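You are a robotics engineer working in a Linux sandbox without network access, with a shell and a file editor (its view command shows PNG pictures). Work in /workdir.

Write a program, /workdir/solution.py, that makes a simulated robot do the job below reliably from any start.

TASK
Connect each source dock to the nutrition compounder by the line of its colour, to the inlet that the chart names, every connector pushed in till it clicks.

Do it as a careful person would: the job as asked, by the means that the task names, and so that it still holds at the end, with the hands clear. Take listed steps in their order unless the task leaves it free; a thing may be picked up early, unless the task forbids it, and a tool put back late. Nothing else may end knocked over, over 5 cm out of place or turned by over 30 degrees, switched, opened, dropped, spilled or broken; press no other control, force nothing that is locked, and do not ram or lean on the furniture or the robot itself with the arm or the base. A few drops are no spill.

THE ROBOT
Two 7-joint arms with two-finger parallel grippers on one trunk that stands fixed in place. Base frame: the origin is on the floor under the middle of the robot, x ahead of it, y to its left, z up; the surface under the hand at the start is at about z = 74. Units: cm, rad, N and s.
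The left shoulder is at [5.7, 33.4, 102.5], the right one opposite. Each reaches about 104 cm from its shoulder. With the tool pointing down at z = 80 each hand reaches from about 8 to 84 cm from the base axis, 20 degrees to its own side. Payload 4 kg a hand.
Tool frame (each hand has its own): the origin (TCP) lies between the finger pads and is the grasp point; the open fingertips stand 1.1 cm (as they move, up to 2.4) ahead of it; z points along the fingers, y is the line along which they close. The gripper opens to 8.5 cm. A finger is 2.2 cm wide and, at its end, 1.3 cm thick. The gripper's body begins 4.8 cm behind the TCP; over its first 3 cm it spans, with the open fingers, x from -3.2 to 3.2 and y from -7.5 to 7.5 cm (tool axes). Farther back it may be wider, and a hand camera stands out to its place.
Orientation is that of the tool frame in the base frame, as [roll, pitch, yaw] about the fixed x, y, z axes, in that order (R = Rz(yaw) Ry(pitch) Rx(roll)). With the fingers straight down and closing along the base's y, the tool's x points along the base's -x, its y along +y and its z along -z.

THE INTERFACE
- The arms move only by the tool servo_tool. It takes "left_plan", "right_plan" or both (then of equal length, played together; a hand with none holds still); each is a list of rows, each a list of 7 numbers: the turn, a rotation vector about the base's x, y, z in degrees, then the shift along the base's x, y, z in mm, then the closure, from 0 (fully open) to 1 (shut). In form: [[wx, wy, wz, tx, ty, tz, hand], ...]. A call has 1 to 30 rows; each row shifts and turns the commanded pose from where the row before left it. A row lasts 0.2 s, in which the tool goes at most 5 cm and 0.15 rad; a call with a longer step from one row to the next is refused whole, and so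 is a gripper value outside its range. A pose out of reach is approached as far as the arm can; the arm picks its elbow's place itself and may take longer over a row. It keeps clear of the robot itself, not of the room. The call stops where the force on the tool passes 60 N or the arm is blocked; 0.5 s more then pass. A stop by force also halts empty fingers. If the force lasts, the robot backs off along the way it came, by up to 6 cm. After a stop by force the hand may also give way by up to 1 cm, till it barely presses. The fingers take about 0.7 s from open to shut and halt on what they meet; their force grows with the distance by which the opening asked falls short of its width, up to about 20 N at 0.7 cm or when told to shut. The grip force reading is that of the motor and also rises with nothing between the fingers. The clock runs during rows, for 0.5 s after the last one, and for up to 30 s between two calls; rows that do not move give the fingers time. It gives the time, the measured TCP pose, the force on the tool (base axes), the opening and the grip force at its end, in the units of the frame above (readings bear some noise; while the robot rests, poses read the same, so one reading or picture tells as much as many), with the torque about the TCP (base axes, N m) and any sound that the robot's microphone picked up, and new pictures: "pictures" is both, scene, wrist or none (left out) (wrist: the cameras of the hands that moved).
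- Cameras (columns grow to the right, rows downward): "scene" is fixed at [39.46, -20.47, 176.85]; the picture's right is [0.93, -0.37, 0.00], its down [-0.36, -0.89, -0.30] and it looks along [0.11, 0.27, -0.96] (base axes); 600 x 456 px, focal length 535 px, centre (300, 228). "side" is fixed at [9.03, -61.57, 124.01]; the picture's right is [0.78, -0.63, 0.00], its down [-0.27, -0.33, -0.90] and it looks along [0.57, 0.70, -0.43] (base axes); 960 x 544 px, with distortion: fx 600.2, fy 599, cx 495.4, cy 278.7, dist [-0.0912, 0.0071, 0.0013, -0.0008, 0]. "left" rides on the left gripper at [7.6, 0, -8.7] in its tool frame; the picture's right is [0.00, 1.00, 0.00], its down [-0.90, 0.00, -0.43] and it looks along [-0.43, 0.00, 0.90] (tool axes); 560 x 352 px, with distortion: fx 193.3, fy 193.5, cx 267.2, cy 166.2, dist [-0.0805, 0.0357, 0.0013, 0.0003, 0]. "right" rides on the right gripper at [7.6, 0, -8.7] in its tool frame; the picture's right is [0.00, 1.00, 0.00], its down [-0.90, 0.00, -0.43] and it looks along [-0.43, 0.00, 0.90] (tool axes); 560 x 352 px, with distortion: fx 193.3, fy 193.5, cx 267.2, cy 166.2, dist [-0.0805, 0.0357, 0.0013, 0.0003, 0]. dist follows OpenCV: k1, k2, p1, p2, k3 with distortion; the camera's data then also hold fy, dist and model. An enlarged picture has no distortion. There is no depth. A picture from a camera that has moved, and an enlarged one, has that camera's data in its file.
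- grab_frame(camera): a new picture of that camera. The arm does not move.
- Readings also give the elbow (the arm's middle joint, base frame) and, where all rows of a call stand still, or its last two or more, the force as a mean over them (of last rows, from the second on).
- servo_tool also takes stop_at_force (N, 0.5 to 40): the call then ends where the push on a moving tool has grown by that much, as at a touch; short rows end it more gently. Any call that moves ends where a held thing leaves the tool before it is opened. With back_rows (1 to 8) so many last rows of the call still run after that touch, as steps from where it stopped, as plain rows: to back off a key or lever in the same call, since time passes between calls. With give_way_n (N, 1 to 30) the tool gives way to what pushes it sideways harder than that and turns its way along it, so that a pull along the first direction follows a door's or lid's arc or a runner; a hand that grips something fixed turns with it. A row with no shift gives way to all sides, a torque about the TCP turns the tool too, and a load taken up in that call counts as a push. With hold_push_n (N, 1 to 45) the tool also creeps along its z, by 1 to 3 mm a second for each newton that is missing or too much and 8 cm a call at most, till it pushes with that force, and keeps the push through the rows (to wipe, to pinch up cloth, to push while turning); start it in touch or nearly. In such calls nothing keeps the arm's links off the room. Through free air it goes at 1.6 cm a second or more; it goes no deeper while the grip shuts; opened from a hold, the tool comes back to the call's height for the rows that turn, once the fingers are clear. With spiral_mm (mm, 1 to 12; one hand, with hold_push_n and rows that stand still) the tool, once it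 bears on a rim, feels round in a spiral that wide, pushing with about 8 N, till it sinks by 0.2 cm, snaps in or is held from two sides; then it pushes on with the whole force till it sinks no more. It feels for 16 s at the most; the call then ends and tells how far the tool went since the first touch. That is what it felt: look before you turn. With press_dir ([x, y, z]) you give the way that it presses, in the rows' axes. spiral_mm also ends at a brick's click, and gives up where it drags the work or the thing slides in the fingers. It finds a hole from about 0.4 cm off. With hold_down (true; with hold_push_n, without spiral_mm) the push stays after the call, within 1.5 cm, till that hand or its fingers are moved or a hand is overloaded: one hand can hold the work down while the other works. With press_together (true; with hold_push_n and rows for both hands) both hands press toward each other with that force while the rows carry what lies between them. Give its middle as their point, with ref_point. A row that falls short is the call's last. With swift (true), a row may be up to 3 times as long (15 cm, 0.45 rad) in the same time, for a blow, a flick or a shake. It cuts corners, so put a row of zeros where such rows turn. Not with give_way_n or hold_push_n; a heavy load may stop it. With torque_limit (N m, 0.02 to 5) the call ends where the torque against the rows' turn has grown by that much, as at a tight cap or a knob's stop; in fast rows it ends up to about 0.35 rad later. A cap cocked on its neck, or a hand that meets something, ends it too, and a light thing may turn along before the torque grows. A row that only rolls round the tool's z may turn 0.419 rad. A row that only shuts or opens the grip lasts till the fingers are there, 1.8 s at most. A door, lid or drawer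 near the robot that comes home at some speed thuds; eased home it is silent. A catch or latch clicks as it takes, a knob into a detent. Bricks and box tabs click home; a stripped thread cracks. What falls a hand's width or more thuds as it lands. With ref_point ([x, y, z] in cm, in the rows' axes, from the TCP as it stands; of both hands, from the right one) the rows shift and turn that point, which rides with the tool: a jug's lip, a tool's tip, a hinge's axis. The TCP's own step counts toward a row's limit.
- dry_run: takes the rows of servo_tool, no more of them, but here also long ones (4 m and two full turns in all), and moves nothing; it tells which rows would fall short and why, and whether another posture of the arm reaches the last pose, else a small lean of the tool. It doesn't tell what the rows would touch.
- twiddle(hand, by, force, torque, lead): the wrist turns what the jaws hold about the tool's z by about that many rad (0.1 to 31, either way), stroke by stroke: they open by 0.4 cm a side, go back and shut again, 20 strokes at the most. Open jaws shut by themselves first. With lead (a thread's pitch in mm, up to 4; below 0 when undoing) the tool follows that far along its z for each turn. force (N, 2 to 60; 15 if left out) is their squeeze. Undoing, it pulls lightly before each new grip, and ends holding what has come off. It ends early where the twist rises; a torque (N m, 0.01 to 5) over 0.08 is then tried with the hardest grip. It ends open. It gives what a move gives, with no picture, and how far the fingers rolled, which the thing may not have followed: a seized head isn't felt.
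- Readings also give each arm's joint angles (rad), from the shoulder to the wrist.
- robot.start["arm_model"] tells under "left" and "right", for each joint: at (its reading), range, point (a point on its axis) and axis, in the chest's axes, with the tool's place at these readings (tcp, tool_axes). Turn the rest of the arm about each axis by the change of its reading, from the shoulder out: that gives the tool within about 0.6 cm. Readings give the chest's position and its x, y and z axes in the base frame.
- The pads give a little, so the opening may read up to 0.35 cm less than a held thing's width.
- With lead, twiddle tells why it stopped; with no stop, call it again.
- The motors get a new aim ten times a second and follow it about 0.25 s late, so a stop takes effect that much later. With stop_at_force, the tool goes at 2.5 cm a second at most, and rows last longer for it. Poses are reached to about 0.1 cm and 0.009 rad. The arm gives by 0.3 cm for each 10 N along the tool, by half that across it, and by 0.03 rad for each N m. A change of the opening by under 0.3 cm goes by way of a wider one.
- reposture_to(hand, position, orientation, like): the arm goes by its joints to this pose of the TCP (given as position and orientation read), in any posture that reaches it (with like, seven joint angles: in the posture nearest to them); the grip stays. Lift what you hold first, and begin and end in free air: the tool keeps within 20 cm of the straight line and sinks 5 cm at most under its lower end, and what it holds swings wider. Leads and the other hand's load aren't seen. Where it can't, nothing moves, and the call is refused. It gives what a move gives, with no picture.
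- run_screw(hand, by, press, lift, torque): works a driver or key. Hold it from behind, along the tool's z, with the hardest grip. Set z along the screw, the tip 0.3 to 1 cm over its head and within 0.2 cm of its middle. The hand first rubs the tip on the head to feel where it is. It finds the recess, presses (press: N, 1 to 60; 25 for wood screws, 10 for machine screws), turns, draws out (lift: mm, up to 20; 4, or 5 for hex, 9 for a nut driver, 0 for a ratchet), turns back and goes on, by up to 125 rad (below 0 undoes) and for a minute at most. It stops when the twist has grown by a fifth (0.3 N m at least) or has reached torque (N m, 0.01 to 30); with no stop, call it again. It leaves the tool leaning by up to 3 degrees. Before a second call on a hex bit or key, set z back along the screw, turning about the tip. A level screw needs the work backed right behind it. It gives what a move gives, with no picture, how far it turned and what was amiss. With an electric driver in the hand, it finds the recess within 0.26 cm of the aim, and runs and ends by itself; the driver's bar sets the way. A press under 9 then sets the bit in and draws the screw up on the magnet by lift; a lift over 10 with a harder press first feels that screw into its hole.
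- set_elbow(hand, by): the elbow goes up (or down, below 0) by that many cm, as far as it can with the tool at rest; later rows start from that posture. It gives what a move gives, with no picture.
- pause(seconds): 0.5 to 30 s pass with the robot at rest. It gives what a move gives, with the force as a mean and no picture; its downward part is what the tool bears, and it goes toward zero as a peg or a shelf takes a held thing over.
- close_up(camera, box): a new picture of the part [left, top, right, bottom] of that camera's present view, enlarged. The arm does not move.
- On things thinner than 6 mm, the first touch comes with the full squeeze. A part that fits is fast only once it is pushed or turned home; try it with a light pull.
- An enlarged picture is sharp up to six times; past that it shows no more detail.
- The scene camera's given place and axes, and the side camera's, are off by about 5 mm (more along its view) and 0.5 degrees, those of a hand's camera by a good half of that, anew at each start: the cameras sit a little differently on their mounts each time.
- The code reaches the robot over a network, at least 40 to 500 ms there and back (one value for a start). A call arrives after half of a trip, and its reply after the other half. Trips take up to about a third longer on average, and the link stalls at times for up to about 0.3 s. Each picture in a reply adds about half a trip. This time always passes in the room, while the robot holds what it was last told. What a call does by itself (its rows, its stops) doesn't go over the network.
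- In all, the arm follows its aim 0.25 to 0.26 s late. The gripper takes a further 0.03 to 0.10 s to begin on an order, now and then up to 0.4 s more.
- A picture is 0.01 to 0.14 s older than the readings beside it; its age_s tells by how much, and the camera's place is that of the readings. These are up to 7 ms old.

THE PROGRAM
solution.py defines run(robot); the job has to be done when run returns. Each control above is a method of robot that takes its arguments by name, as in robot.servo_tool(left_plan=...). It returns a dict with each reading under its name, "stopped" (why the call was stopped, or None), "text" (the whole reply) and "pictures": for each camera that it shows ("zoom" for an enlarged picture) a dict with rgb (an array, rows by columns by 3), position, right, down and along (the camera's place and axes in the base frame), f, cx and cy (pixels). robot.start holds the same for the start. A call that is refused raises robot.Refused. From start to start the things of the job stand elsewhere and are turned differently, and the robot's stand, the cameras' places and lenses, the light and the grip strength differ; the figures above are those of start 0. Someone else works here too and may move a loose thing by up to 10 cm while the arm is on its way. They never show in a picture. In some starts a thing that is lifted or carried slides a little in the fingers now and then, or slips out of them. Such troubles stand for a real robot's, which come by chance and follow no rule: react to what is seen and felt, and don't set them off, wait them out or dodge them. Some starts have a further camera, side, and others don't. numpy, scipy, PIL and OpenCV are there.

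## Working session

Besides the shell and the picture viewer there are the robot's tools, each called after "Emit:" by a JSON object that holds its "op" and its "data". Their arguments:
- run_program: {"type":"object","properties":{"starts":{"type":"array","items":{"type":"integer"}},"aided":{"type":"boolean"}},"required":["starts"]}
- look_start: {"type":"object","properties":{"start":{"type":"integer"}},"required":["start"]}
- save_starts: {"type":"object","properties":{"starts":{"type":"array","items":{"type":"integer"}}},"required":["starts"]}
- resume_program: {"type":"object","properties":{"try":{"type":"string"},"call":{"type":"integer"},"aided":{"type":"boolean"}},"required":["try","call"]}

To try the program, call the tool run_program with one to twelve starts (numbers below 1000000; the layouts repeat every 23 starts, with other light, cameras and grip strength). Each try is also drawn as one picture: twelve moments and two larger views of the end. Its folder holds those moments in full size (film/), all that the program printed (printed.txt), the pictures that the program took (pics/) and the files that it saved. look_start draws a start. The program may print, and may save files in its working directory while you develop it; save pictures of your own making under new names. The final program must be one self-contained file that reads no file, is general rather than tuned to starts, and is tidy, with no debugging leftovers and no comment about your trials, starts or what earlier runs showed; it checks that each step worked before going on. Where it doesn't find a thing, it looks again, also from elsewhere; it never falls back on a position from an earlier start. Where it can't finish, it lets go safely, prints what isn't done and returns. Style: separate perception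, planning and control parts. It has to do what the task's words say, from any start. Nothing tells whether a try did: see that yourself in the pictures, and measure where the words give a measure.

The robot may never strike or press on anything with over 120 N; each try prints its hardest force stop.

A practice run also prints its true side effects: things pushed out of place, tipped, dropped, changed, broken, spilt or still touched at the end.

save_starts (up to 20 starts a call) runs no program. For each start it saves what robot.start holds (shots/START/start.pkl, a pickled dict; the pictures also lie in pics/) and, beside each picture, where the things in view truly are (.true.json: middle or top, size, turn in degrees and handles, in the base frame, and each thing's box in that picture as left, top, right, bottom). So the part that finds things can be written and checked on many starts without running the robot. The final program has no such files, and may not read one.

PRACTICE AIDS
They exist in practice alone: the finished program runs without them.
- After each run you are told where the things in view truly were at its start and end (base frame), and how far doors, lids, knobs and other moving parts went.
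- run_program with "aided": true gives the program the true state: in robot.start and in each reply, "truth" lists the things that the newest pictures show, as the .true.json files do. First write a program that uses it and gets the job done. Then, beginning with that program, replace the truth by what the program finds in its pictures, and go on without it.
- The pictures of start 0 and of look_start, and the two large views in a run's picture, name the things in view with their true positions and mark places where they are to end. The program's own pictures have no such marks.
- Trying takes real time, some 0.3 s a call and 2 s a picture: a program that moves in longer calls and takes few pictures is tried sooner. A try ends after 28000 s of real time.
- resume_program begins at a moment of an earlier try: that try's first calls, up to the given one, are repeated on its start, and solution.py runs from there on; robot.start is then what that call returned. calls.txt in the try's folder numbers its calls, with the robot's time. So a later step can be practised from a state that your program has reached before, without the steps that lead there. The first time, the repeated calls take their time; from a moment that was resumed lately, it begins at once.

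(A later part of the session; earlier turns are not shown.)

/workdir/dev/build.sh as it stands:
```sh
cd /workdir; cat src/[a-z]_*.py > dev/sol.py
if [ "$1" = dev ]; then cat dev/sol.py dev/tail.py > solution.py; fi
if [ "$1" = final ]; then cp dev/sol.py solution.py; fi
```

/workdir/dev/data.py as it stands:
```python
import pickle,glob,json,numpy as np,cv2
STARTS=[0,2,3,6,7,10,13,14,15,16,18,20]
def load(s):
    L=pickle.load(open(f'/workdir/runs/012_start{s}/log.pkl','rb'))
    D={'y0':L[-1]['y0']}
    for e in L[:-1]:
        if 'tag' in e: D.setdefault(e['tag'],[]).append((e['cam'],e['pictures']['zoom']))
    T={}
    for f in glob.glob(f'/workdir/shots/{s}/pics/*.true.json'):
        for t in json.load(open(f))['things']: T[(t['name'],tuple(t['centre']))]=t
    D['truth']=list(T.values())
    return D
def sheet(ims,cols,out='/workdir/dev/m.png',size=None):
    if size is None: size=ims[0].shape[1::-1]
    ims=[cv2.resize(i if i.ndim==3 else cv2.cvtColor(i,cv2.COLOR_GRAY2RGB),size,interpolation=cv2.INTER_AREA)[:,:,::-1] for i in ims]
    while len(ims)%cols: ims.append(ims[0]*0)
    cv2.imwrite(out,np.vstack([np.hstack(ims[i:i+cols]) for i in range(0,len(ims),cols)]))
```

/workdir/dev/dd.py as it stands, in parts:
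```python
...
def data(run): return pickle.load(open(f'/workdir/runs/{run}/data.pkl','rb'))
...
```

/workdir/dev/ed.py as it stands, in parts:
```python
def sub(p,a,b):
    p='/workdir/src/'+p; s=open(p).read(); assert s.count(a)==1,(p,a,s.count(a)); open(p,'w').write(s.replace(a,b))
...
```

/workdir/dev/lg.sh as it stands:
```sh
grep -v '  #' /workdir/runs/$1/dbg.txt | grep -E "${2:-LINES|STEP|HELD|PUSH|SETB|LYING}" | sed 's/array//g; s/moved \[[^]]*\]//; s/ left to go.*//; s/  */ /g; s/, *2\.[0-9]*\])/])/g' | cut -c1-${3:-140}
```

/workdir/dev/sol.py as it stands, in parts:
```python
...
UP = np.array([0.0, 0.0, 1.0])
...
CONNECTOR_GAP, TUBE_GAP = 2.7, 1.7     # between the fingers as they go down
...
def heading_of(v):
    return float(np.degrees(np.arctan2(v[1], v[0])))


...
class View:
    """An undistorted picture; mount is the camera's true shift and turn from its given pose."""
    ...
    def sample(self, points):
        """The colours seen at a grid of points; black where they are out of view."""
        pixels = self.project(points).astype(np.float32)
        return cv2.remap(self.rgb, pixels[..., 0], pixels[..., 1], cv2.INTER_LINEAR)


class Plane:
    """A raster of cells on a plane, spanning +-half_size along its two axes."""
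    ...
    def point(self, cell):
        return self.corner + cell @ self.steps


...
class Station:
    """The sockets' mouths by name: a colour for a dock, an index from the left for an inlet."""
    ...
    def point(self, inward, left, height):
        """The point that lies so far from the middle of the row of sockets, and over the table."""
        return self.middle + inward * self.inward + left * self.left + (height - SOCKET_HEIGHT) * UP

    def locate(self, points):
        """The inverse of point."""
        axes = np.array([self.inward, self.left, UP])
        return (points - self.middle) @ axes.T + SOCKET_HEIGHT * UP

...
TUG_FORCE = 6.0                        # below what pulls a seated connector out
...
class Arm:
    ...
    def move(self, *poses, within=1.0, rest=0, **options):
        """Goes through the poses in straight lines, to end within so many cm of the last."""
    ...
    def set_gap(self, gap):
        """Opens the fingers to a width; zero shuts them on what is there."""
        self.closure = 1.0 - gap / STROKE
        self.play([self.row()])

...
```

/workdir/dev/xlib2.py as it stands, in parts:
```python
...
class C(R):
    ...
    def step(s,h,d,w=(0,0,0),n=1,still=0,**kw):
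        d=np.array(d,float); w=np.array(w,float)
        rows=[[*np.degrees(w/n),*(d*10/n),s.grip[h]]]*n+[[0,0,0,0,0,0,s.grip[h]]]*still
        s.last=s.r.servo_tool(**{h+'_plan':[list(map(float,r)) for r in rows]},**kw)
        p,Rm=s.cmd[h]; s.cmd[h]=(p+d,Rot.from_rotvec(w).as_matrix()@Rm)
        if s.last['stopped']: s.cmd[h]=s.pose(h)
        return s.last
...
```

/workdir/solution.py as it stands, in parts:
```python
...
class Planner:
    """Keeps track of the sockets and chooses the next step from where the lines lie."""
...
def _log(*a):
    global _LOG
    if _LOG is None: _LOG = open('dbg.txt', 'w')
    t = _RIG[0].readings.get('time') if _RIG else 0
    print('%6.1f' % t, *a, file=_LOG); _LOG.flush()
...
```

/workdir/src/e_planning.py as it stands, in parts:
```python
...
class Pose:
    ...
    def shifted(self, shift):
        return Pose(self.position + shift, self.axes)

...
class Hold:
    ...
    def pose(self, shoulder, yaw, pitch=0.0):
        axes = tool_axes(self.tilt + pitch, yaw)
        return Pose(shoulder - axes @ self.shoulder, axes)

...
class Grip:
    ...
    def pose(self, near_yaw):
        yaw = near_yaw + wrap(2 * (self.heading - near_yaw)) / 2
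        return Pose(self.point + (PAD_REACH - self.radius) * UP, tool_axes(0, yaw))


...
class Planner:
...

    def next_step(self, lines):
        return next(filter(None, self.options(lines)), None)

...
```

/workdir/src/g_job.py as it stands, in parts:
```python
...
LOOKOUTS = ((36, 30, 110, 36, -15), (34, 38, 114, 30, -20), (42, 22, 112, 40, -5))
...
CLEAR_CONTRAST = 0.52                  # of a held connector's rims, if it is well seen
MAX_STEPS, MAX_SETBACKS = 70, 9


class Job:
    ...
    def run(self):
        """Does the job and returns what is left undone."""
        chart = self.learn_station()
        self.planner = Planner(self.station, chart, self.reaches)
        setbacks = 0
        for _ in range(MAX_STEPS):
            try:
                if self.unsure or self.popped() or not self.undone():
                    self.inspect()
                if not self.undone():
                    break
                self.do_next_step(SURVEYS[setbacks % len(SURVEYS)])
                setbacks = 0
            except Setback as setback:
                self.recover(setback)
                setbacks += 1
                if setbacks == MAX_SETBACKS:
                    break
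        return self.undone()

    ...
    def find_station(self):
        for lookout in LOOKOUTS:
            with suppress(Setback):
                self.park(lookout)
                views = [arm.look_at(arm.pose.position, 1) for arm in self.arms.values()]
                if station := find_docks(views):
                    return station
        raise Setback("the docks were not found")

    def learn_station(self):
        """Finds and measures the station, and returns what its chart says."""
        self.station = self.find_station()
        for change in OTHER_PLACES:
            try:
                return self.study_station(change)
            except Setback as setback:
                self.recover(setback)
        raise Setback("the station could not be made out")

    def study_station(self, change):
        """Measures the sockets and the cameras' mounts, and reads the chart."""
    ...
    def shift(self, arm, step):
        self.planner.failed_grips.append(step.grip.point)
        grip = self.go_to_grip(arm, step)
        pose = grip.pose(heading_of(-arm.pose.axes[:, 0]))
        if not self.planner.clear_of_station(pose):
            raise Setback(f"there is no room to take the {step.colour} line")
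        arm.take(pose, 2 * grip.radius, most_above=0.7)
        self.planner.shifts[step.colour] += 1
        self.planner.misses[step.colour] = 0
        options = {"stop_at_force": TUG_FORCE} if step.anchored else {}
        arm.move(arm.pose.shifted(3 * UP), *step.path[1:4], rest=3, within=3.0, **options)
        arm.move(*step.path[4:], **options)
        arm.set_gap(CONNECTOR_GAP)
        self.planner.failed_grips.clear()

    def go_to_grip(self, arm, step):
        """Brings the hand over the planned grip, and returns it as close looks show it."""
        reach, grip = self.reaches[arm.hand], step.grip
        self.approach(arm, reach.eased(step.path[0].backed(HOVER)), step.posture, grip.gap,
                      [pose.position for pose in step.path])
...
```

View /workdir/runs/022_start103/film.png

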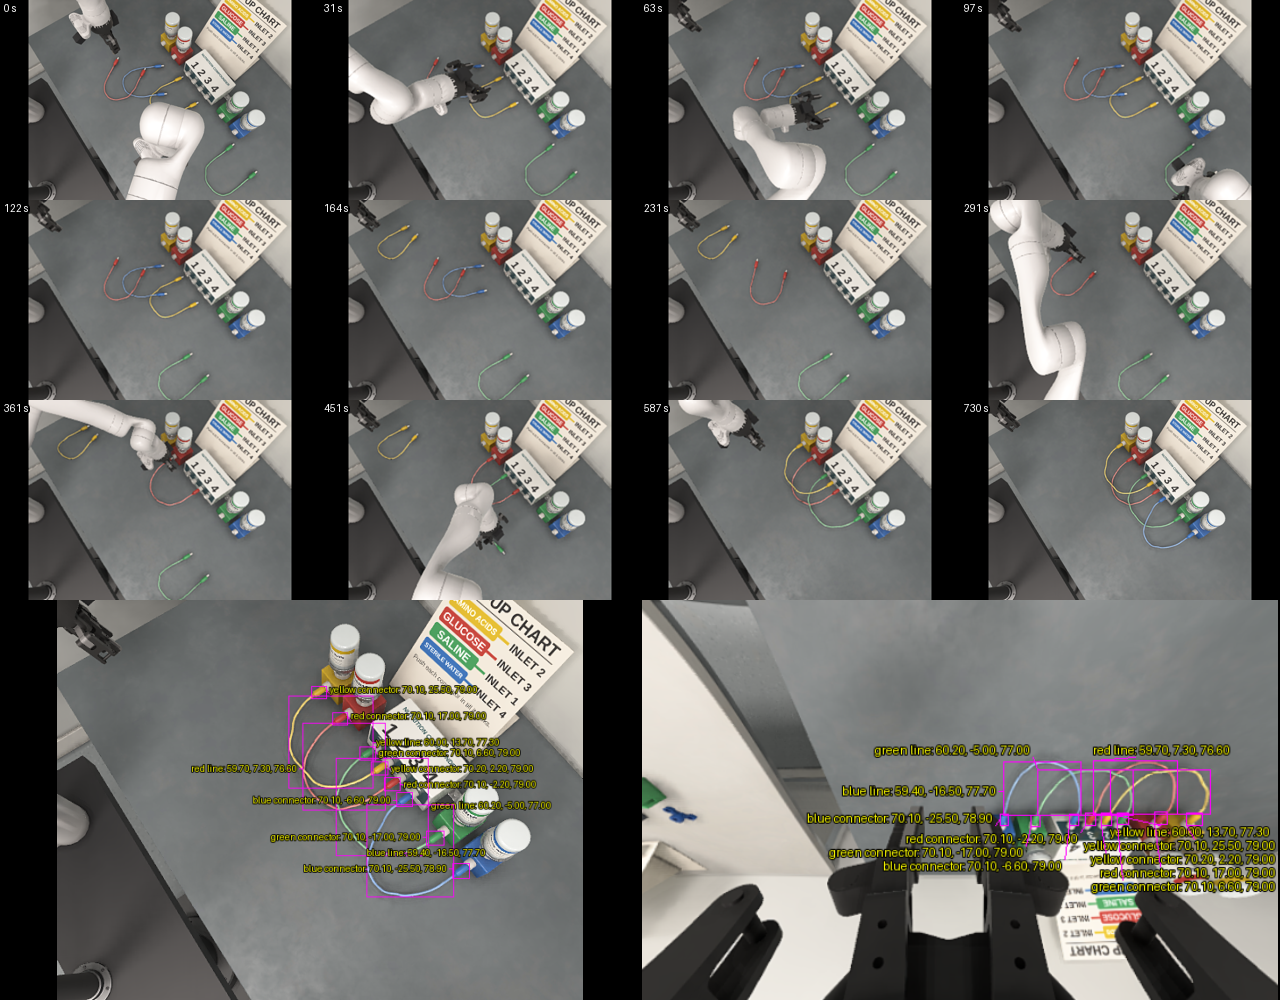

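```bash
cd /workdir; for s in 100 101 102 103 104 105; do echo == $s; grep -c STEP runs/022_start$s/dbg.txt; sh dev/lg.sh 022_start$s 'SETB|GAP' 150 | tr '\n' ';'; echo; done; ls runs/022_start103 runs/022_start103/film
```

```text
== 100
12
 648.8 GAP red red -0.06; 648.8 GAP 1 yellow -0.04; 648.8 GAP yellow yellow -0.08; 648.8 GAP 0 green 0.04; 660.4 GAP 2 red -0.04; 660.4 GAP green green 0.1; 660.4 GAP 3 blue 0.04; 660.4 GAP blue blue 0.06;
== 101
12
 656.0 GAP red red -0.12; 656.0 GAP 1 yellow 0.04; 656.0 GAP yellow yellow -0.12; 656.0 GAP 0 green 0.28; 660.8 GAP red red -0.1; 660.8 GAP 1 yellow 0.04; 660.8 GAP yellow yellow -0.1; 660.8 GAP 0 green 0.26; 665.9 GAP red red -0.1; 665.9 GAP 1 yellow 0.04; 665.9 GAP yellow yellow -0.1; 665.9 GAP 0 green 0.26; 677.8 GAP 2 red -0.04; 677.8 GAP green green 0.08; 677.8 GAP 3 blue 0.02; 677.8 GAP blue blue 0.02;
== 102
12
 627.0 GAP red red -0.16; 627.0 GAP 1 yellow -0.1; 627.0 GAP yellow yellow -0.14; 627.0 GAP 0 green 0.04; 638.0 GAP 2 red 0.0; 638.0 GAP green green -0.02; 638.0 GAP 3 blue 0.1; 638.0 GAP blue blue -0.02;
== 103
13
 712.8 GAP red red 0.0; 712.8 GAP 1 yellow -0.08; 712.8 GAP yellow yellow -0.06; 712.8 GAP 0 green 0.0; 725.9 GAP 2 red -0.04; 725.9 GAP green green 0.04; 725.9 GAP 3 blue 0.02; 725.9 GAP blue blue 0.1;
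== 104
12
 685.2 GAP red red -0.12; 685.2 GAP 1 yellow -0.08; 685.2 GAP yellow yellow -0.14; 685.2 GAP 0 green 0.02; 696.9 GAP 2 red 0.02; 696.9 GAP green green 0.0; 696.9 GAP 3 blue 0.12; 696.9 GAP blue blue 0.04;
== 105
12
 779.5 GAP red red -0.04; 779.5 GAP 1 yellow -0.02; 779.5 GAP yellow yellow -0.08; 779.5 GAP 0 green 0.1; 792.6 GAP 2 red -0.06; 792.6 GAP green green 0.08; 792.6 GAP 3 blue -0.02; 792.6 GAP blue blue 0.04;
runs/022_start103:
calls.txt
data.pkl
dbg.txt
film
film.png
pics
printed.txt
solution.py

runs/022_start103/film:
00_0s.png
01_31s.png
02_63s.png
03_97s.png
04_122s.png
05_164s.png
06_231s.png
07_291s.png
08_361s.png
09_451s.png
10_587s.png
11_730s.png
```

```bash
cd /workdir; sh dev/lg.sh 022_start103 'STEP|LINES' 170 | head -14; echo; for r in 021_start47 021_start56 020_start30; do echo == $r; sh dev/lg.sh $r 'True|SETB' 170; done
```

```text
 74.2 LINES 2.5s r[(-15, 21, 30), (-22, 33, 30)] y*[(-3, 8, -10), (-5, -6, -10)] g[(-4, -29, 0), (-4, -43, 0)] b*[(-7, 19, -30), (-14, 7, -30)]
 74.2 STEP 1.1s ('Shift', 'green', 'right') (([-20.6 , -36.43]), ([-37.61, -27.21]), False)
 98.9 LINES 0.6s r[] y[] g[(-4, -43, 180)] b[]
 121.1 LINES 2.2s r[(-15, 21, 30), (-22, 33, 30)] y*[(-3, 8, -10), (-5, -6, -10)] g[(-21, -22, -10), (-21, -33, 0)] b*[(-7, 19, -30), (-14, 7, -30)]
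 121.1 STEP 0.7s ('Shift', 'yellow', 'left') (([-20.67, 3.58]), ([-41. , 51. ]), False)
 134.8 LINES 0.5s r[] y*[(-4, 8, -170), (-6, -5, 180)] g[] b[(-14, 7, -30)]
 163.7 LINES 2.0s r[(-15, 21, 30), (-22, 33, 30)] y[(-23, 50, 20), (-24, 57, -10)] g[(-21, -22, -10), (-21, -33, 0)] b*[(-7, 19, -30), (-13, 8, -20)]
 163.7 STEP 0.5s ('Shift', 'blue', 'right') (([-24.51, 22.33]), ([-41. , -51. ]), False)
 178.4 LINES 0.6s r[(-15, 20, 30), (-23, 32, -130)] y[] g[] b*[(-13, 8, 140)]
 208.4 LINES 2.3s r[(-14, 19, 40), (-22, 32, 40)] y[(-23, 50, 20), (-24, 57, 0)] g[(-21, -22, -10), (-21, -33, 0)] b@[(-24, -54, 20), (-27, -56, 110)]
 208.4 STEP 0.4s ('Shift', 'blue', 'right') (([-24.34, -54.15]), ([-41. , -51. ]), False)
 220.2 LINES 0.6s r[] y[] g[] b[(-27, -57, -60), (-25, -54, 20)]
 243.7 LINES 1.8s r[(-15, 19, 40), (-22, 31, 50)] y[(-23, 50, 20), (-24, 57, -10)] g[(-21, -22, -10), (-21, -33, 10)] b[(-41, -51, 70), (-38, -54, -10)]
 243.7 STEP 0.4s ('Shift', 'red', 'left') (([-32.42, 16. ]), ([-37.7 , 27.26]), False)

== 021_start47
 369.0 SETBACK the green connector is no longer where it was
 616.3 SETBACK the fingers shut to 0.00 cm on what should be 0.5 cm wide
 648.1 STEP 0.4s ('Shift', 'yellow', 'left') (([-14.54, 17.23]), ([-22. , 20.21]), True)
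 669.0 SETBACK the left hand was stopped: stopped in row 9 (left hand): the force on the tool changed by as much as was asked; the commanded pose now lies on the row's li
 830.2 SETBACK the blue connector did not click
== 021_start56
 371.0 SETBACK the red connector is no longer where it was
 498.3 SETBACK the fingers shut to 0.00 cm on what should be 0.5 cm wide
 531.5 STEP 0.2s ('Shift', 'red', 'left') (([-6.18, 15.18]), ([-22. , 15.81]), True)
 709.8 SETBACK the fingers shut to 0.00 cm on what should be 0.5 cm wide
 760.0 SETBACK the fingers shut to 0.00 cm on what should be 0.5 cm wide
 806.0 SETBACK the fingers shut to 0.00 cm on what should be 1.5 cm wide
 835.4 STEP 0.4s ('Shift', 'yellow', 'left') (([-12.63, 20.08]), ([-22. , 20.2 ]), True)
 968.6 SETBACK the blue connector did not click
== 020_start30
 107.3 SETBACK the left hand was stopped: the held thing left the tool
 182.3 SETBACK the right hand was stopped: the held thing left the tool
 301.4 SETBACK the right hand was stopped: the held thing left the tool
 396.5 SETBACK the left hand was stopped: the held thing left the tool
 497.0 SETBACK the left hand was stopped: the held thing left the tool
 642.8 SETBACK the right hand was stopped: the held thing left the tool
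 652.5 STEP 0.2s ('Shift', 'green', 'right') (([ -6.67, -12.57]), ([-22. , -8.37]), True)
 764.7 SETBACK the left hand was stopped: the held thing left the tool
 860.1 SETBACK the left hand was stopped: the held thing left the tool
 869.5 STEP 0.4s ('Shift', 'yellow', 'left') (([-10.35, 20.47]), ([-22. , 20.23]), True)
```

```bash
cd /workdir; for s in 100 101 102 103 104 105; do echo == $s; sh dev/lg.sh 022_start$s 'PUSH|HELD' 100 | awk '{ $1=""; print }' | tr '\n' ';' | sed 's/ HELD//g; s/ PUSH//g; s/snaps [0-9]*//g; s/met //g; s/pitch/p/g'; echo; done; cat dev/faults.py dev/scen1.py
```

```text
== 100
 red 0.74 p -1.4; [0.24 8.5 ]  grip 22.3; red 0.74 p -1.8; [0.12 8.2 ]  grip 22.5; green 0.77 p -1.9; [0.05 8.9 ]  grip 21.8; green 0.72 p -0.4; [ 0.15 12.8 ]  grip 22.0; yellow 0.76 p -1.1; [0.18 9.7 ]  grip 22.3; yellow 0.76 p -1.7; [0.14 9.2 ]  grip 21.6; blue 0.78 p -1.5; [0.02 8.7 ]  grip 22.0; blue 0.63 p -1.6; [0.14 9.4 ]  grip 21.9;
== 101
 green 0.75 p -0.7; [0.33 8.59]  grip 32.0; green 0.66 p -1.3; [0.27 9.28]  grip 31.9; red 0.70 p -0.1; [0.13 7.68]  grip 31.6; red 0.68 p -1.0; [0.01 8.8 ]  grip 31.9; blue 0.77 p -0.6; [0.08 8.3 ]  grip 31.5; blue 0.63 p -0.4; [0.09 8.29]  grip 31.5; yellow 0.72 p -1.1; [0.18 9.09]  grip 32.0; yellow 0.75 p -1.1; [-0.06 8.7 ]  grip 31.3;
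== 102
 red 0.74 p -0.7; [0.08 9. ]  grip 42.6; red 0.69 p -0.7; [-0.11 9. ]  grip 43.2; green 0.75 p -1.8; [0.17 9.1 ]  grip 42.9; green 0.69 p -0.3; [-0.01 9.4 ]  grip 42.4; yellow 0.73 p -1.5; [-0.05 9.7 ]  grip 42.5; yellow 0.74 p -2.1; [0.12 8.8 ]  grip 42.6; blue 0.78 p -0.4; [0.25 8.79]  grip 42.4; blue 0.71 p -0.9; [0.01 8.5 ]  grip 43.5;
== 103
 red 0.74 p -1.4; [0.06 8.8 ]  grip 24.9; red 0.68 p -1.4; [0.13 8.9 ]  grip 25.0; green 0.77 p -1.3; [-0.01 8.8 ]  grip 24.4; green 0.70 p -1.3; [0.05 9.1 ]  grip 24.8; yellow 0.71 p -1.2; [-0.12 9.9 ]  grip 24.8; yellow 0.68 p -0.9; [0.2 8.5]  grip 24.6; blue 0.75 p -3.9; [-0.08 10.1 ]  grip 25.2; blue 0.62 p 6.6; [0.04 8.7 ]  grip 24.3;
== 104
 red 0.71 p -1.1; [ 0.14 10.49]  grip 42.2; red 0.72 p 0.1; [-0.14 8.59]  grip 43.2; green 0.78 p -0.3; [-0.12 8.9 ]  grip 43.0; green 0.69 p -2.0; [0.16 9.2 ]  grip 42.3; yellow 0.74 p -0.7; [0. 8.99]  grip 43.0; yellow 0.72 p -0.2; [0.01 7.99]  grip 42.8; blue 0.77 p -1.7; [0.18 8.7 ]  grip 42.8; blue 0.68 p -2.0; [0.12 7.7 ]  grip 42.9;
== 105
 green 0.80 p -1.0; [-0.02 9.9 ]  grip 42.6; green 0.66 p -0.8; [0.15 8.7 ]  grip 43.2; red 0.70 p -0.1; [-0.01 9. ]  grip 42.3; red 0.67 p -0.1; [0.11 7.9 ]  grip 42.3; yellow 0.75 p -0.4; [0.14 8.2 ]  grip 42.6; yellow 0.74 p 0.3; [-0.03 9.5 ]  grip 42.9; blue 0.76 p 0.4; [-0.22 9.1 ]  grip 42.9; blue 0.66 p -0.4; [0.09 8.79]  grip 42.7;


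# ======== fault injection ========
import sys as _sys
_N = Counter(); _DUE = []
_play = Arm.play
def _fplay(self, rows, **o):
    who = [f.f_code.co_name for f in (_sys._getframe(1), _sys._getframe(2))]
    key = who[1] if who[0] == 'move' else who[0]
    if self.holding and len(rows) > 2:
        for f in list(_DUE):
            if f['where'] == key:
                if f['skip']: f['skip'] -= 1; continue
                _DUE.remove(f); k = max(1, int(len(rows) * f['at']))
                _log('FAULT drop in', key)
                _play(self, rows[:k] + [[0] * 6 + [0.6]] * 5 + [[0] * 6 + [1.0]] * 4)
                return 'the held thing left the tool'
    return _play(self, rows, **o)
Arm.play = _fplay
_S = _SCEN[int(abs(0)) if len(_SCEN) == 1 else 0]
def _count(name):
    _N[name] += 1; return _S.get((name, _N[name]))
_shift, _plug, _insert, _next, _push = Job.shift, Job.plug, Job.insert, Planner.next_step, Arm.push_home
def _fshift(self, arm, step):
    f = _count('shift'); _DUE[:] = [dict(f)] if f else []; return _shift(self, arm, step)
def _fplug(self, arm, step):
    f = _count('plug'); _DUE[:] = [dict(f)] if f else []; return _plug(self, arm, step)
def _finsert(self, arm, step, hold, aim):
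    f = _count('insert')
    if f is not None: _log('FAULT aim', f); aim = aim + np.array(f)
    return _insert(self, arm, step, hold, aim)
def _fnext(self, lines):
    f = _count('survey')
    if f is not None:
        _log('FAULT moved', f)
        lines = {c: replace(l, points=l.points + f, connectors=[replace(n, shoulder=n.shoulder + f) for n in l.connectors]) for c, l in lines.items()}
    return _next(self, lines)
def _fpush(self, seat, d, enough):
    f = _count('push')
    if f is not None:
        _log('FAULT push ends at', f); return _push(self, seat, d, lambda s, r: s < f or enough(s, r))
    return _push(self, seat, d, enough)
Job.shift, Job.plug, Job.insert, Planner.next_step, Arm.push_home = _fshift, _fplug, _finsert, _fnext, _fpush
_run1 = run
def run(robot):
    global _S
    _S = _SCEN[_PICK(robot) % len(_SCEN)]; _run1(robot)

def _D(where, skip, at): return dict(where=where, skip=skip, at=at)
_SCEN = [
 {('shift', 1): _D('shift', 0, .45), ('shift', 3): _D('shift', 1, .2), ('plug', 1): _D('measure_hold', 0, .6), ('plug', 3): _D('measure_hold', 0, .7),
  ('plug', 5): _D('insert', 0, .95), ('plug', 7): _D('insert', 0, .95), ('plug', 9): _D('pick_up', 0, .8), ('plug', 11): _D('insert', 0, .95)},
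 {('survey', 1): [0, 7., 0], ('survey', 7): [-5., 6, 0], ('insert', 1): [0, 0, .5], ('insert', 3): [0, .6, 0], ('insert', 5): [0, 0, -.9], ('insert', 7): [0, 0, 1.3],
  ('push', 10): .75, ('push', 12): .75, ('push', 13): 1.0},
]
def _PICK(robot): return 1
```

```bash
cd /workdir/dev; cat ed.py; python3 - <<'E'
from ed import *
sub('g_job.py','''        options = {"stop_at_force": TUG_FORCE} if step.anchored else {}
        arm.move(arm.pose.shifted(3 * UP), *step.path[1:4], rest=3, within=3.0, **options)
        arm.move(*step.path[4:], **options)
        arm.set_gap(CONNECTOR_GAP)
''','''        options = {"stop_at_force": TUG_FORCE} if step.anchored else {}
        try:
            arm.move(arm.pose.shifted(3 * UP), *step.path[1:4], rest=3, within=3.0, **options)
            arm.move(*step.path[4:], **options)
        except Setback:
            if arm.holding:
                self.planner.doubt(step.colour)
            raise
        arm.set_gap(CONNECTOR_GAP)
''')
sub('e_planning.py','''    def next_step(self, lines):
''','''    def doubt(self, colour):
        """Has a line's seated end pressed home again, after the line has been pulled tight."""
        for socket in self.seated.intersection(self.ends[colour]):
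            self.seated.remove(socket)
            self.stuck[socket] = 0.0

    def next_step(self, lines):
''')
E
grep -n "except Setback\|suppress(Setback" ../src/*.py
```

```text
def sub(p,a,b):
    p='/workdir/src/'+p; s=open(p).read(); assert s.count(a)==1,(p,a,s.count(a)); open(p,'w').write(s.replace(a,b))
def between(p,a,b,new):
    p='/workdir/src/'+p; s=open(p).read(); i=s.index(a); j=s.index(b,i) if b else len(s); open(p,'w').write(s[:i]+new+s[j:])
../src/f_control.py:102:        except Setback:
../src/g_job.py:45:            except Setback as setback:
../src/g_job.py:107:            with suppress(Setback):
../src/g_job.py:113:            with suppress(Setback):
../src/g_job.py:128:            with suppress(Setback):
../src/g_job.py:141:            except Setback as setback:
../src/g_job.py:201:        except Setback:
../src/g_job.py:397:    except Setback as setback:
```

```bash
cd /workdir/dev; python3 - <<'E'
from ed import *
sub('g_job.py','''MAX_STEPS, MAX_SETBACKS = 70, 9
''','''MAX_STEPS, MAX_SETBACKS = 70, 9
FAILURES = (Setback, ValueError)       # the latter from a fit that has too little to go on
''')
sub('g_job.py','''                setbacks = 0
            except Setback as setback:
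''','''                setbacks = 0
            except FAILURES as setback:
''')
sub('g_job.py','''        for lookout in LOOKOUTS:
            with suppress(Setback):
''','''        for lookout in LOOKOUTS:
            with suppress(*FAILURES):
''')
sub('g_job.py','''                return self.study_station(change)
            except Setback as setback:
''','''                return self.study_station(change)
            except FAILURES as setback:
''')
E
cat > scen2.py <<'E'

def _D(where, skip, at): return dict(where=where, skip=skip, at=at)
_SCEN = [{('plug', 2): _D('insert', 0, .95), ('plug', 5): _D('insert', 0, .95), ('plug', 8): _D('insert', 0, .95)}]
def _PICK(robot): return 0
_rest = Planner.rest_place
_far = []
def _frest(self, colour):
    p, y = _rest(self, colour)
    import sys
    if sys._getframe(1).f_code.co_name == 'plan_tug' and colour not in _far:
        _far.append(colour); _log('FAULT far tug'); p = p - 20 * self.station.inward
    return p, y
Planner.rest_place = _frest
E
cd ..; sh dev/build.sh dev; cat dev/scen2.py dev/faults.py >> solution.py; python3 -c "import ast;ast.parse(open('solution.py').read())"
```

```text
(no output)
```

Emit:
{"op": "run_program", "data": {"starts": [47,30], "aided": true}}

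```text
start 47: the program ran to its end; ended at 2413 s after 1168 calls; force stops 0; side effects: none; picture: runs/023_start47/film.png
truly, at the start (base frame, cm): yellow line middle [50.8, -12.3, 74.3]; yellow connector middle [61.8, -4.6, 74.7], turned -85.0 degrees; yellow connector middle [62.5, -18.6, 74.7], turned -88.0 degrees; red line middle [50.5, 37.4, 74.3]; red connector middle [63.7, 38.6, 74.7], turned -117.0 degrees; red connector middle [57.4, 26.1, 74.7], turned -117.0 degrees; green line middle [50.6, -13.8, 74.5]; green connector middle [63.8, -13.5, 74.7], turned -121.0 degrees; green connector middle [56.7, -25.6, 74.7], turned -121.0 degrees; blue line middle [53.3, 18.9, 74.3]; blue connector middle [66.5, 18.1, 74.7], turned -125.0 degrees; blue connector middle [58.5, 6.7, 74.7], turned -125.0 degrees; glucose bottle middle [76.3, 17.0, 87.9], turned -90.0 degrees; amino acid bottle middle [76.3, 25.5, 87.9], turned -90.0 degrees; saline bottle middle [76.3, -17.0, 87.9], turned -90.0 degrees; sterile water bottle middle [76.3, -25.5, 87.9], turned -90.0 degrees
truly, at the end (base frame, cm): yellow line middle [60.5, 14.7, 77.9]; yellow connector middle [70.1, 25.5, 79.0], turned -90.0 degrees; yellow connector middle [70.1, 2.2, 79.0], turned -90.0 degrees; red line middle [60.0, 6.0, 76.6]; red connector middle [70.0, 17.0, 79.0], turned -89.0 degrees; red connector middle [70.1, -2.2, 79.0], turned -90.0 degrees; green line middle [60.6, -4.4, 76.8]; green connector middle [70.0, 6.6, 79.0], turned -90.0 degrees; green connector middle [70.0, -17.0, 79.0], turned -91.0 degrees; blue line middle [59.6, -16.0, 76.7]; blue connector middle [70.1, -6.6, 79.0], turned -90.0 degrees; blue connector middle [70.2, -25.5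, 79.0], turned -90.0 degrees
Setback: the left hand was stopped: the held thing left the tool.
Setback: the left hand was stopped: stopped in row 15 (left hand): the force on the tool changed by as much as was asked; the commanded pose now lies on the row's line, as far along as the tool got.
Setback: the right hand was stopped: the held thing left the tool.
Setback: the right hand was stopped: stopped in row 12 (right hand): the force on the tool changed by as much as was asked; the commanded pose now lies on the row's line, as far along as the tool got.
Setback: the right hand was stopped: stopped in row 10 (right hand): the force on the tool changed by as much as was asked; the commanded pose now lies on the row's line, as far along as the tool got.
Setback: the green connector is no longer where it was.
Setback: the green connector is no longer where it was.
Setback: a finger came down on something.
Setback: the green connector is no longer where it was.
Setback: the left hand was stopped: the held thing left the tool.
Setback: the left hand was stopped: stopped in row 13 (left hand): the force on the tool changed by as much as was asked; the commanded pose now lies on the row's line, as far along as the tool got.
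All eight connectors have clicked in.

start 30: the program ran to its end; ended at 1203 s after 630 calls; force stops 0; side effects: none; picture: runs/023_start30/film.png
truly, at the start (base frame, cm): yellow line middle [49.0, -10.8, 74.4]; yellow connector middle [53.1, 2.0, 74.7], turned -51.0 degrees; yellow connector middle [61.9, -9.0, 74.7], turned -51.0 degrees; red line middle [55.6, 32.7, 74.3]; red connector middle [68.8, 32.6, 74.7], turned -122.0 degrees; red connector middle [61.4, 20.7, 74.7], turned -122.0 degrees; green line middle [52.9, -30.1, 74.3]; green connector middle [60.7, -19.4, 74.7], turned -68.0 degrees; green connector middle [66.0, -32.4, 74.7], turned -68.0 degrees; blue line middle [48.7, -0.4, 74.3]; blue connector middle [61.9, 0.4, 74.7], turned -118.0 degrees; blue connector middle [55.4, -11.9, 74.7], turned -118.0 degrees; saline bottle middle [76.2, -22.0, 87.9], turned -90.0 degrees; sterile water bottle middle [76.2, -30.5, 87.9], turned -90.0 degrees; glucose bottle middle [76.3, 12.0, 87.9], turned -90.0 degrees; amino acid bottle middle [76.3, 20.5, 87.9], turned -90.0 degrees
truly, at the end (base frame, cm): yellow line middle [60.1, 8.5, 77.3]; yellow connector middle [70.2, 20.5, 79.0], turned -90.0 degrees; yellow connector middle [70.0, -2.8, 79.0], turned -90.0 degrees; red line middle [60.2, 2.2, 76.6]; red connector middle [70.1, 12.0, 79.0], turned -90.0 degrees; red connector middle [70.1, -7.2, 79.0], turned -90.0 degrees; green line middle [60.7, -11.2, 77.1]; green connector middle [70.1, 1.6, 79.0], turned -90.0 degrees; green connector middle [70.1, -22.0, 79.0], turned -90.0 degrees; blue line middle [59.5, -21.0, 76.8]; blue connector middle [70.1, -11.6, 78.9], turned -90.0 degrees; blue connector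 middle [70.1, -30.5, 79.0], turned -89.0 degrees
Setback: the left hand was stopped: the held thing left the tool.
Setback: the left hand was stopped: stopped in row 14 (left hand): the force on the tool changed by as much as was asked; the commanded pose now lies on the row's line, as far along as the tool got.
Setback: the right hand was stopped: the held thing left the tool.
Setback: the right hand was stopped: stopped in row 12 (right hand): the force on the tool changed by as much as was asked; the commanded pose now lies on the row's line, as far along as the tool got.
Setback: the left hand was stopped: the held thing left the tool.
All eight connectors have clicked in.
```

```bash
cd /workdir; sh dev/lg.sh 023_start47 'STEP|SETB|PUSH|FAULT' 110 | sed 's/stopped in row.*//' | tail -n +6
```

```text
 275.8 PUSH [0.15 8.2 ] snaps 1 grip 29.8
 286.6 STEP 0.1s ('Plug', 'red', 'left') (([-19.92, 21.33, 0.75]), 'red')
 306.5 FAULT drop in insert
 311.5 SETBACK the left hand was stopped: the held thing left the tool
 320.7 FAULT far tug
 320.7 STEP 0.4s ('Shift', 'red', 'left') (([-6.48, 15.66]), ([-42. , 15.82]), True)
 348.2 SETBACK the left hand was stopped: 
 361.1 STEP 0.1s ('Reseat', 'red', 'right') (([ 0. , -2.18, 4.99]), 2)
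 394.3 PUSH [-0.13 26.5 ] snaps 1 grip 30.3
 405.3 STEP 0.1s ('Plug', 'red', 'left') (([-16.18, 8.62, 0.75]), 'red')
 440.9 PUSH [0.07 9.1 ] snaps 2 grip 29.6
 448.3 STEP 0.1s ('Plug', 'green', 'left') (([-19.6 , -22.97, 0.75]), 0)
 492.4 PUSH [0.04 7.8 ] snaps 3 grip 29.7
 502.8 STEP 0.1s ('Plug', 'green', 'right') (([-21.27, -18.39, 0.75]), 'green')
 523.2 FAULT drop in insert
 528.3 SETBACK the right hand was stopped: the held thing left the tool
 537.7 FAULT far tug
 537.7 STEP 0.4s ('Shift', 'green', 'right') (([-12.26, -8.53]), ([-42. , -11.41]), True)
 561.8 SETBACK the right hand was stopped: 
 576.1 STEP 0.1s ('Reseat', 'green', 'left') (([-0.01, 6.59, 5.02]), 0)
 608.2 PUSH [-0.23 26.8 ] snaps 3 grip 27.9
 618.7 STEP 0.4s ('Shift', 'green', 'right') (([-17.23, -0.49]), ([-22. , -8.41]), True)
 644.7 SETBACK the right hand was stopped: 
 666.2 STEP 0.1s ('Reseat', 'green', 'left') (([-0.01, 6.59, 5.02]), 0)
 696.6 PUSH [-0.15 26.5 ] snaps 3 grip 29.9
 707.3 STEP 0.3s ('Shift', 'green', 'right') (([-19.3 , -4.68]), ([-22. , -11.41]), True)
 756.2 STEP 0.4s ('Shift', 'green', 'right') (([-20.48, -1.49]), ([-22. , -8.41]), True)
 803.7 STEP 0.4s ('Shift', 'green', 'right') (([-20.39, -1.24]), ([-22. , -11.41]), True)
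 842.6 STEP 0.3s ('Shift', 'green', 'right') (([-20.39, -1.56]), ([-22. , -8.41]), True)
 891.1 STEP 0.5s ('Shift', 'green', 'left') (([-22.42, 0.39]), ([-22. , -11.41]), True)
 939.7 STEP 0.5s ('Shift', 'green', 'right') (([-21.31, -1.04]), ([-22. , -8.41]), True)
 989.5 STEP 0.4s ('Shift', 'green', 'right') (([-19.31, -3.58]), ([-22. , -11.41]), True)
1038.4 STEP 0.3s ('Shift', 'green', 'right') (([-20.31, -2.13]), ([-22. , -8.41]), True)
1086.1 STEP 0.3s ('Shift', 'green', 'right') (([-20.36, -1.51]), ([-22. , -11.41]), True)
1136.0 STEP 0.3s ('Shift', 'green', 'right') (([-20.53, -1.57]), ([-22. , -8.41]), True)
1186.2 STEP 0.3s ('Shift', 'green', 'right') (([-22.42, -0.36]), ([-22. , -11.41]), True)
1228.6 STEP 0.3s ('Shift', 'green', 'right') (([-21.17, -1.97]), ([-22. , -8.41]), True)
1279.0 STEP 0.3s ('Shift', 'green', 'right') (([-18.42, -3.66]), ([-22. , -11.41]), True)
1327.3 STEP 0.3s ('Shift', 'green', 'right') (([-21.36, -1.35]), ([-22. , -8.41]), True)
1377.6 STEP 0.3s ('Shift', 'green', 'right') (([-12.34, -2.38]), ([-22. , -11.41]), True)
1393.4 SETBACK the green connector is no longer where it was
1408.6 STEP 0.3s ('Shift', 'green', 'right') (([-17.29, -3.32]), ([-22. , -11.41]), True)
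1457.4 STEP 0.3s ('Shift', 'green', 'right') (([-19.4 , -2.23]), ([-22. , -8.41]), True)
1507.1 STEP 0.3s ('Shift', 'green', 'right') (([-12.39, -2.43]), ([-22. , -11.41]), True)
1522.3 SETBACK the green connector is no longer where it was
1537.1 STEP 0.3s ('Shift', 'green', 'right') (([-17.38, -3.33]), ([-22. , -11.41]), True)
1586.1 STEP 0.3s ('Shift', 'green', 'right') (([-18.36, -2. ]), ([-22. , -8.41]), True)
1633.7 STEP 0.4s ('Shift', 'green', 'right') (([-13.69, -1.41]), ([-22. , -11.41]), True)
1652.6 SETBACK a finger came down on something
1665.8 STEP 0.3s ('Shift', 'green', 'right') (([-18.2 , -2.52]), ([-22. , -11.41]), True)
1716.5 STEP 0.3s ('Shift', 'green', 'right') (([-21.35, -2.3 ]), ([-22. , -8.41]), True)
1767.6 STEP 0.4s ('Shift', 'green', 'right') (([-13.11, -1.85]), ([-22. , -11.41]), True)
1783.3 SETBACK the green connector is no longer where it was
1798.5 STEP 0.3s ('Shift', 'green', 'right') (([-18.31, -3.32]), ([-22. , -11.41]), True)
1846.9 STEP 0.4s ('Shift', 'green', 'right') (([-14.79, -1.79]), ([-22. , -8.41]), True)
1897.3 STEP 0.1s ('Plug', 'green', 'right') (([-17.17, -6.78, 0.75]), 'green')
1939.0 PUSH [-0.27 9.1 ] snaps 4 grip 29.4
1948.6 STEP 0.2s ('Plug', 'yellow', 'left') (([-36.75, 41.37, 0.75]), 1)
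1998.9 PUSH [0.07 9.6 ] snaps 5 grip 29.9
2014.1 STEP 0.1s ('Plug', 'yellow', 'left') (([-20.98, 26.67, 0.75]), 'yellow')
2034.8 FAULT drop in insert
2040.5 SETBACK the left hand was stopped: the held thing left the tool
2049.2 FAULT far tug
2049.2 STEP 0.5s ('Shift', 'yellow', 'left') (([-10.33, 18.59]), ([-40.75, 19.5 ]), True)
2073.4 SETBACK the left hand was stopped: 
2087.1 STEP 0.1s ('Reseat', 'yellow', 'left') (([-0.01, 2.2 , 5. ]), 1)
2120.3 PUSH [-0.02 27.5 ] snaps 5 grip 30.2
2164.7 STEP 0.5s ('Shift', 'yellow', 'left') (([-22.5 , 11.45]), ([-41. , 51. ]), False)
2201.6 STEP 0.1s ('Plug', 'yellow', 'left') (([-16.04, 49.56, 0.75]), 1)
2242.4 PUSH [-0.08 8.1 ] snaps 6 grip 29.6
2252.8 STEP 0.1s ('Plug', 'yellow', 'left') (([-16.17, 13.96, 0.75]), 'yellow')
2289.9 PUSH [0.09 9.1 ] snaps 7 grip 29.7
2296.4 STEP 0.2s ('Plug', 'blue', 'right') (([-22.31, -53.05, 0.75]), 3)
2333.4 PUSH [0.22 7.2 ] snaps 8 grip 29.6
2342.1 STEP 0.1s ('Plug', 'blue', 'right') (([-24.2 , -30.92, 0.75]), 'blue')
2383.6 PUSH [-0.05 10.3 ] snaps 9 grip 30.4
```

```bash
cd /workdir; cat dev/dd.py; cat dev/t15.py; ls -la runs/023_start47/data.pkl
```

```text
import pickle,numpy as np,cv2,sys,glob
from sol import *
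from data import sheet
np.set_printoptions(precision=2,suppress=True,linewidth=170)
def data(run): return pickle.load(open(f'/workdir/runs/{run}/data.pkl','rb'))
def kind(run,k): return [d for d in data(run) if d['kind']==k]
from dd import *
def topview(d,st,box=(-55,12,-70,70),k=9):
    H,W=int((box[1]-box[0])*k),int((box[3]-box[2])*k); im=np.full((H,W,3),60,'u1')
    col=dict(red=(255,60,60),yellow=(250,220,40),green=(60,220,80),blue=(80,140,255))
    def px(p):
        q=st.locate(np.asarray(p,float)); return np.stack([(box[3]-q[...,1])*k,(box[1]-q[...,0])*k],-1).astype(int)
    for c,l in d.items():
        for p in px(l.points): cv2.circle(im,tuple(p),1,col[c],-1)
        for n in l.connectors: cv2.arrowedLine(im,tuple(px(n.middle-2*n.axis)),tuple(px(n.middle+3*n.axis)),(255,255,255),1)
    for m in st.sockets.values(): cv2.circle(im,tuple(px(m)),5,(255,255,255),1)
    return im,px
def lines_of(d): return {c:Line(p.astype(float),[Connector(*n) for n in N],cov,False) for c,(p,N,cov) in d['lines'].items()}
if __name__=='__main__':
    r='015_start16'; st=Station(kind(r,'cal')[-1]['sockets'])
    d=kind(r,'lines')[7]
    im,_=topview(lines_of(d),st)
    V=[View(*v).picture['rgb'] for v in d['views']]
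    cv2.imwrite('m.png',np.vstack([im,np.hstack([cv2.resize(v,(630,396)) for v in V[:2]])])[:,:,::-1])
-rw-r--r-- 1 agent agent 171311120 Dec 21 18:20 runs/023_start47/data.pkl
```

```bash
cd /workdir/dev; sh build.sh; cat > t31.py <<'E'
from t15 import *
r='023_start47'; D=data(r); st=Station([d for d in D if d['kind']=='cal'][-1]['sockets'])
L=[d for d in D if d['kind']=='lines' and 'step' in d]
import pickle
keep=[d for d in L if any(abs(d['t']-t)<3 for t in (537.7,618.7,707.3,803.7,1377.6,1633.7,2164.7))]
pickle.dump((st.sockets,keep,[d for d in D if d['kind']=='lines' and 'step' not in d and any(abs(d['t']-t)<4 for t in (1393,1522,1783))]),open('t31.pkl','wb'))
ims=[]
for d in keep:
    print(d['t'],d['step'],{c:[(st.locate(n[0]).round(1),round(heading_of(n[1]))) for n in N] for c,(p,N,cov) in d['lines'].items() if c in('green',)})
    v=View(*d['views'][2 if d['t']<2000 else 1]); v2=View(*d['views'][3 if d['t']<2000 else 0])
    p=Plane(st.point(-14,0,0),-st.left,-st.inward,(28,18),11)
    a=v.sample(p.points); b=v2.sample(p.points)
    ims.append(np.where(a.max(2,keepdims=True)>0,a,b).astype('u1'))
sheet(ims,2,size=(616,396))
E
python3 t31.py
```

```text
537.7 ('Shift', 'green', 'right', (array([-12.26,  -8.53,   2.35]), array([-42.  , -11.41,   2.75]), True)) {'green': [(array([ -0.5, -11. ,   0.8]), -10)]}
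618.7 ('Shift', 'green', 'right', (array([-17.23,  -0.49,   2.35]), array([-22.  ,  -8.41,   2.75]), True)) {'green': [(array([-11.6,   1.2,   0.8]), 10)]}
707.3 ('Shift', 'green', 'right', (array([-19.3 ,  -4.68,   2.35]), array([-22.  , -11.41,   2.75]), True)) {'green': [(array([-11.1,  -5.3,   0.8]), -10)]}
803.7 ('Shift', 'green', 'right', (array([-20.39,  -1.24,   2.35]), array([-22.  , -11.41,   2.75]), True)) {'green': [(array([-13.6,  -2.3,   0.8]), -10)]}
1377.6 ('Shift', 'green', 'right', (array([-12.34,  -2.38,   2.35]), array([-22.  , -11.41,   2.75]), True)) {'green': [(array([-11. ,  -2.4,   0.8]), 0)]}
1633.7 ('Shift', 'green', 'right', (array([-13.69,  -1.41,   2.35]), array([-22.  , -11.41,   2.75]), True)) {'green': [(array([-12.7,  -0.5,   0.8]), 40)]}
2164.7 ('Shift', 'yellow', 'left', (array([-22.5 ,  11.45,   2.35]), array([-41.  ,  51.  ,   2.75]), False)) {'green': []}
```

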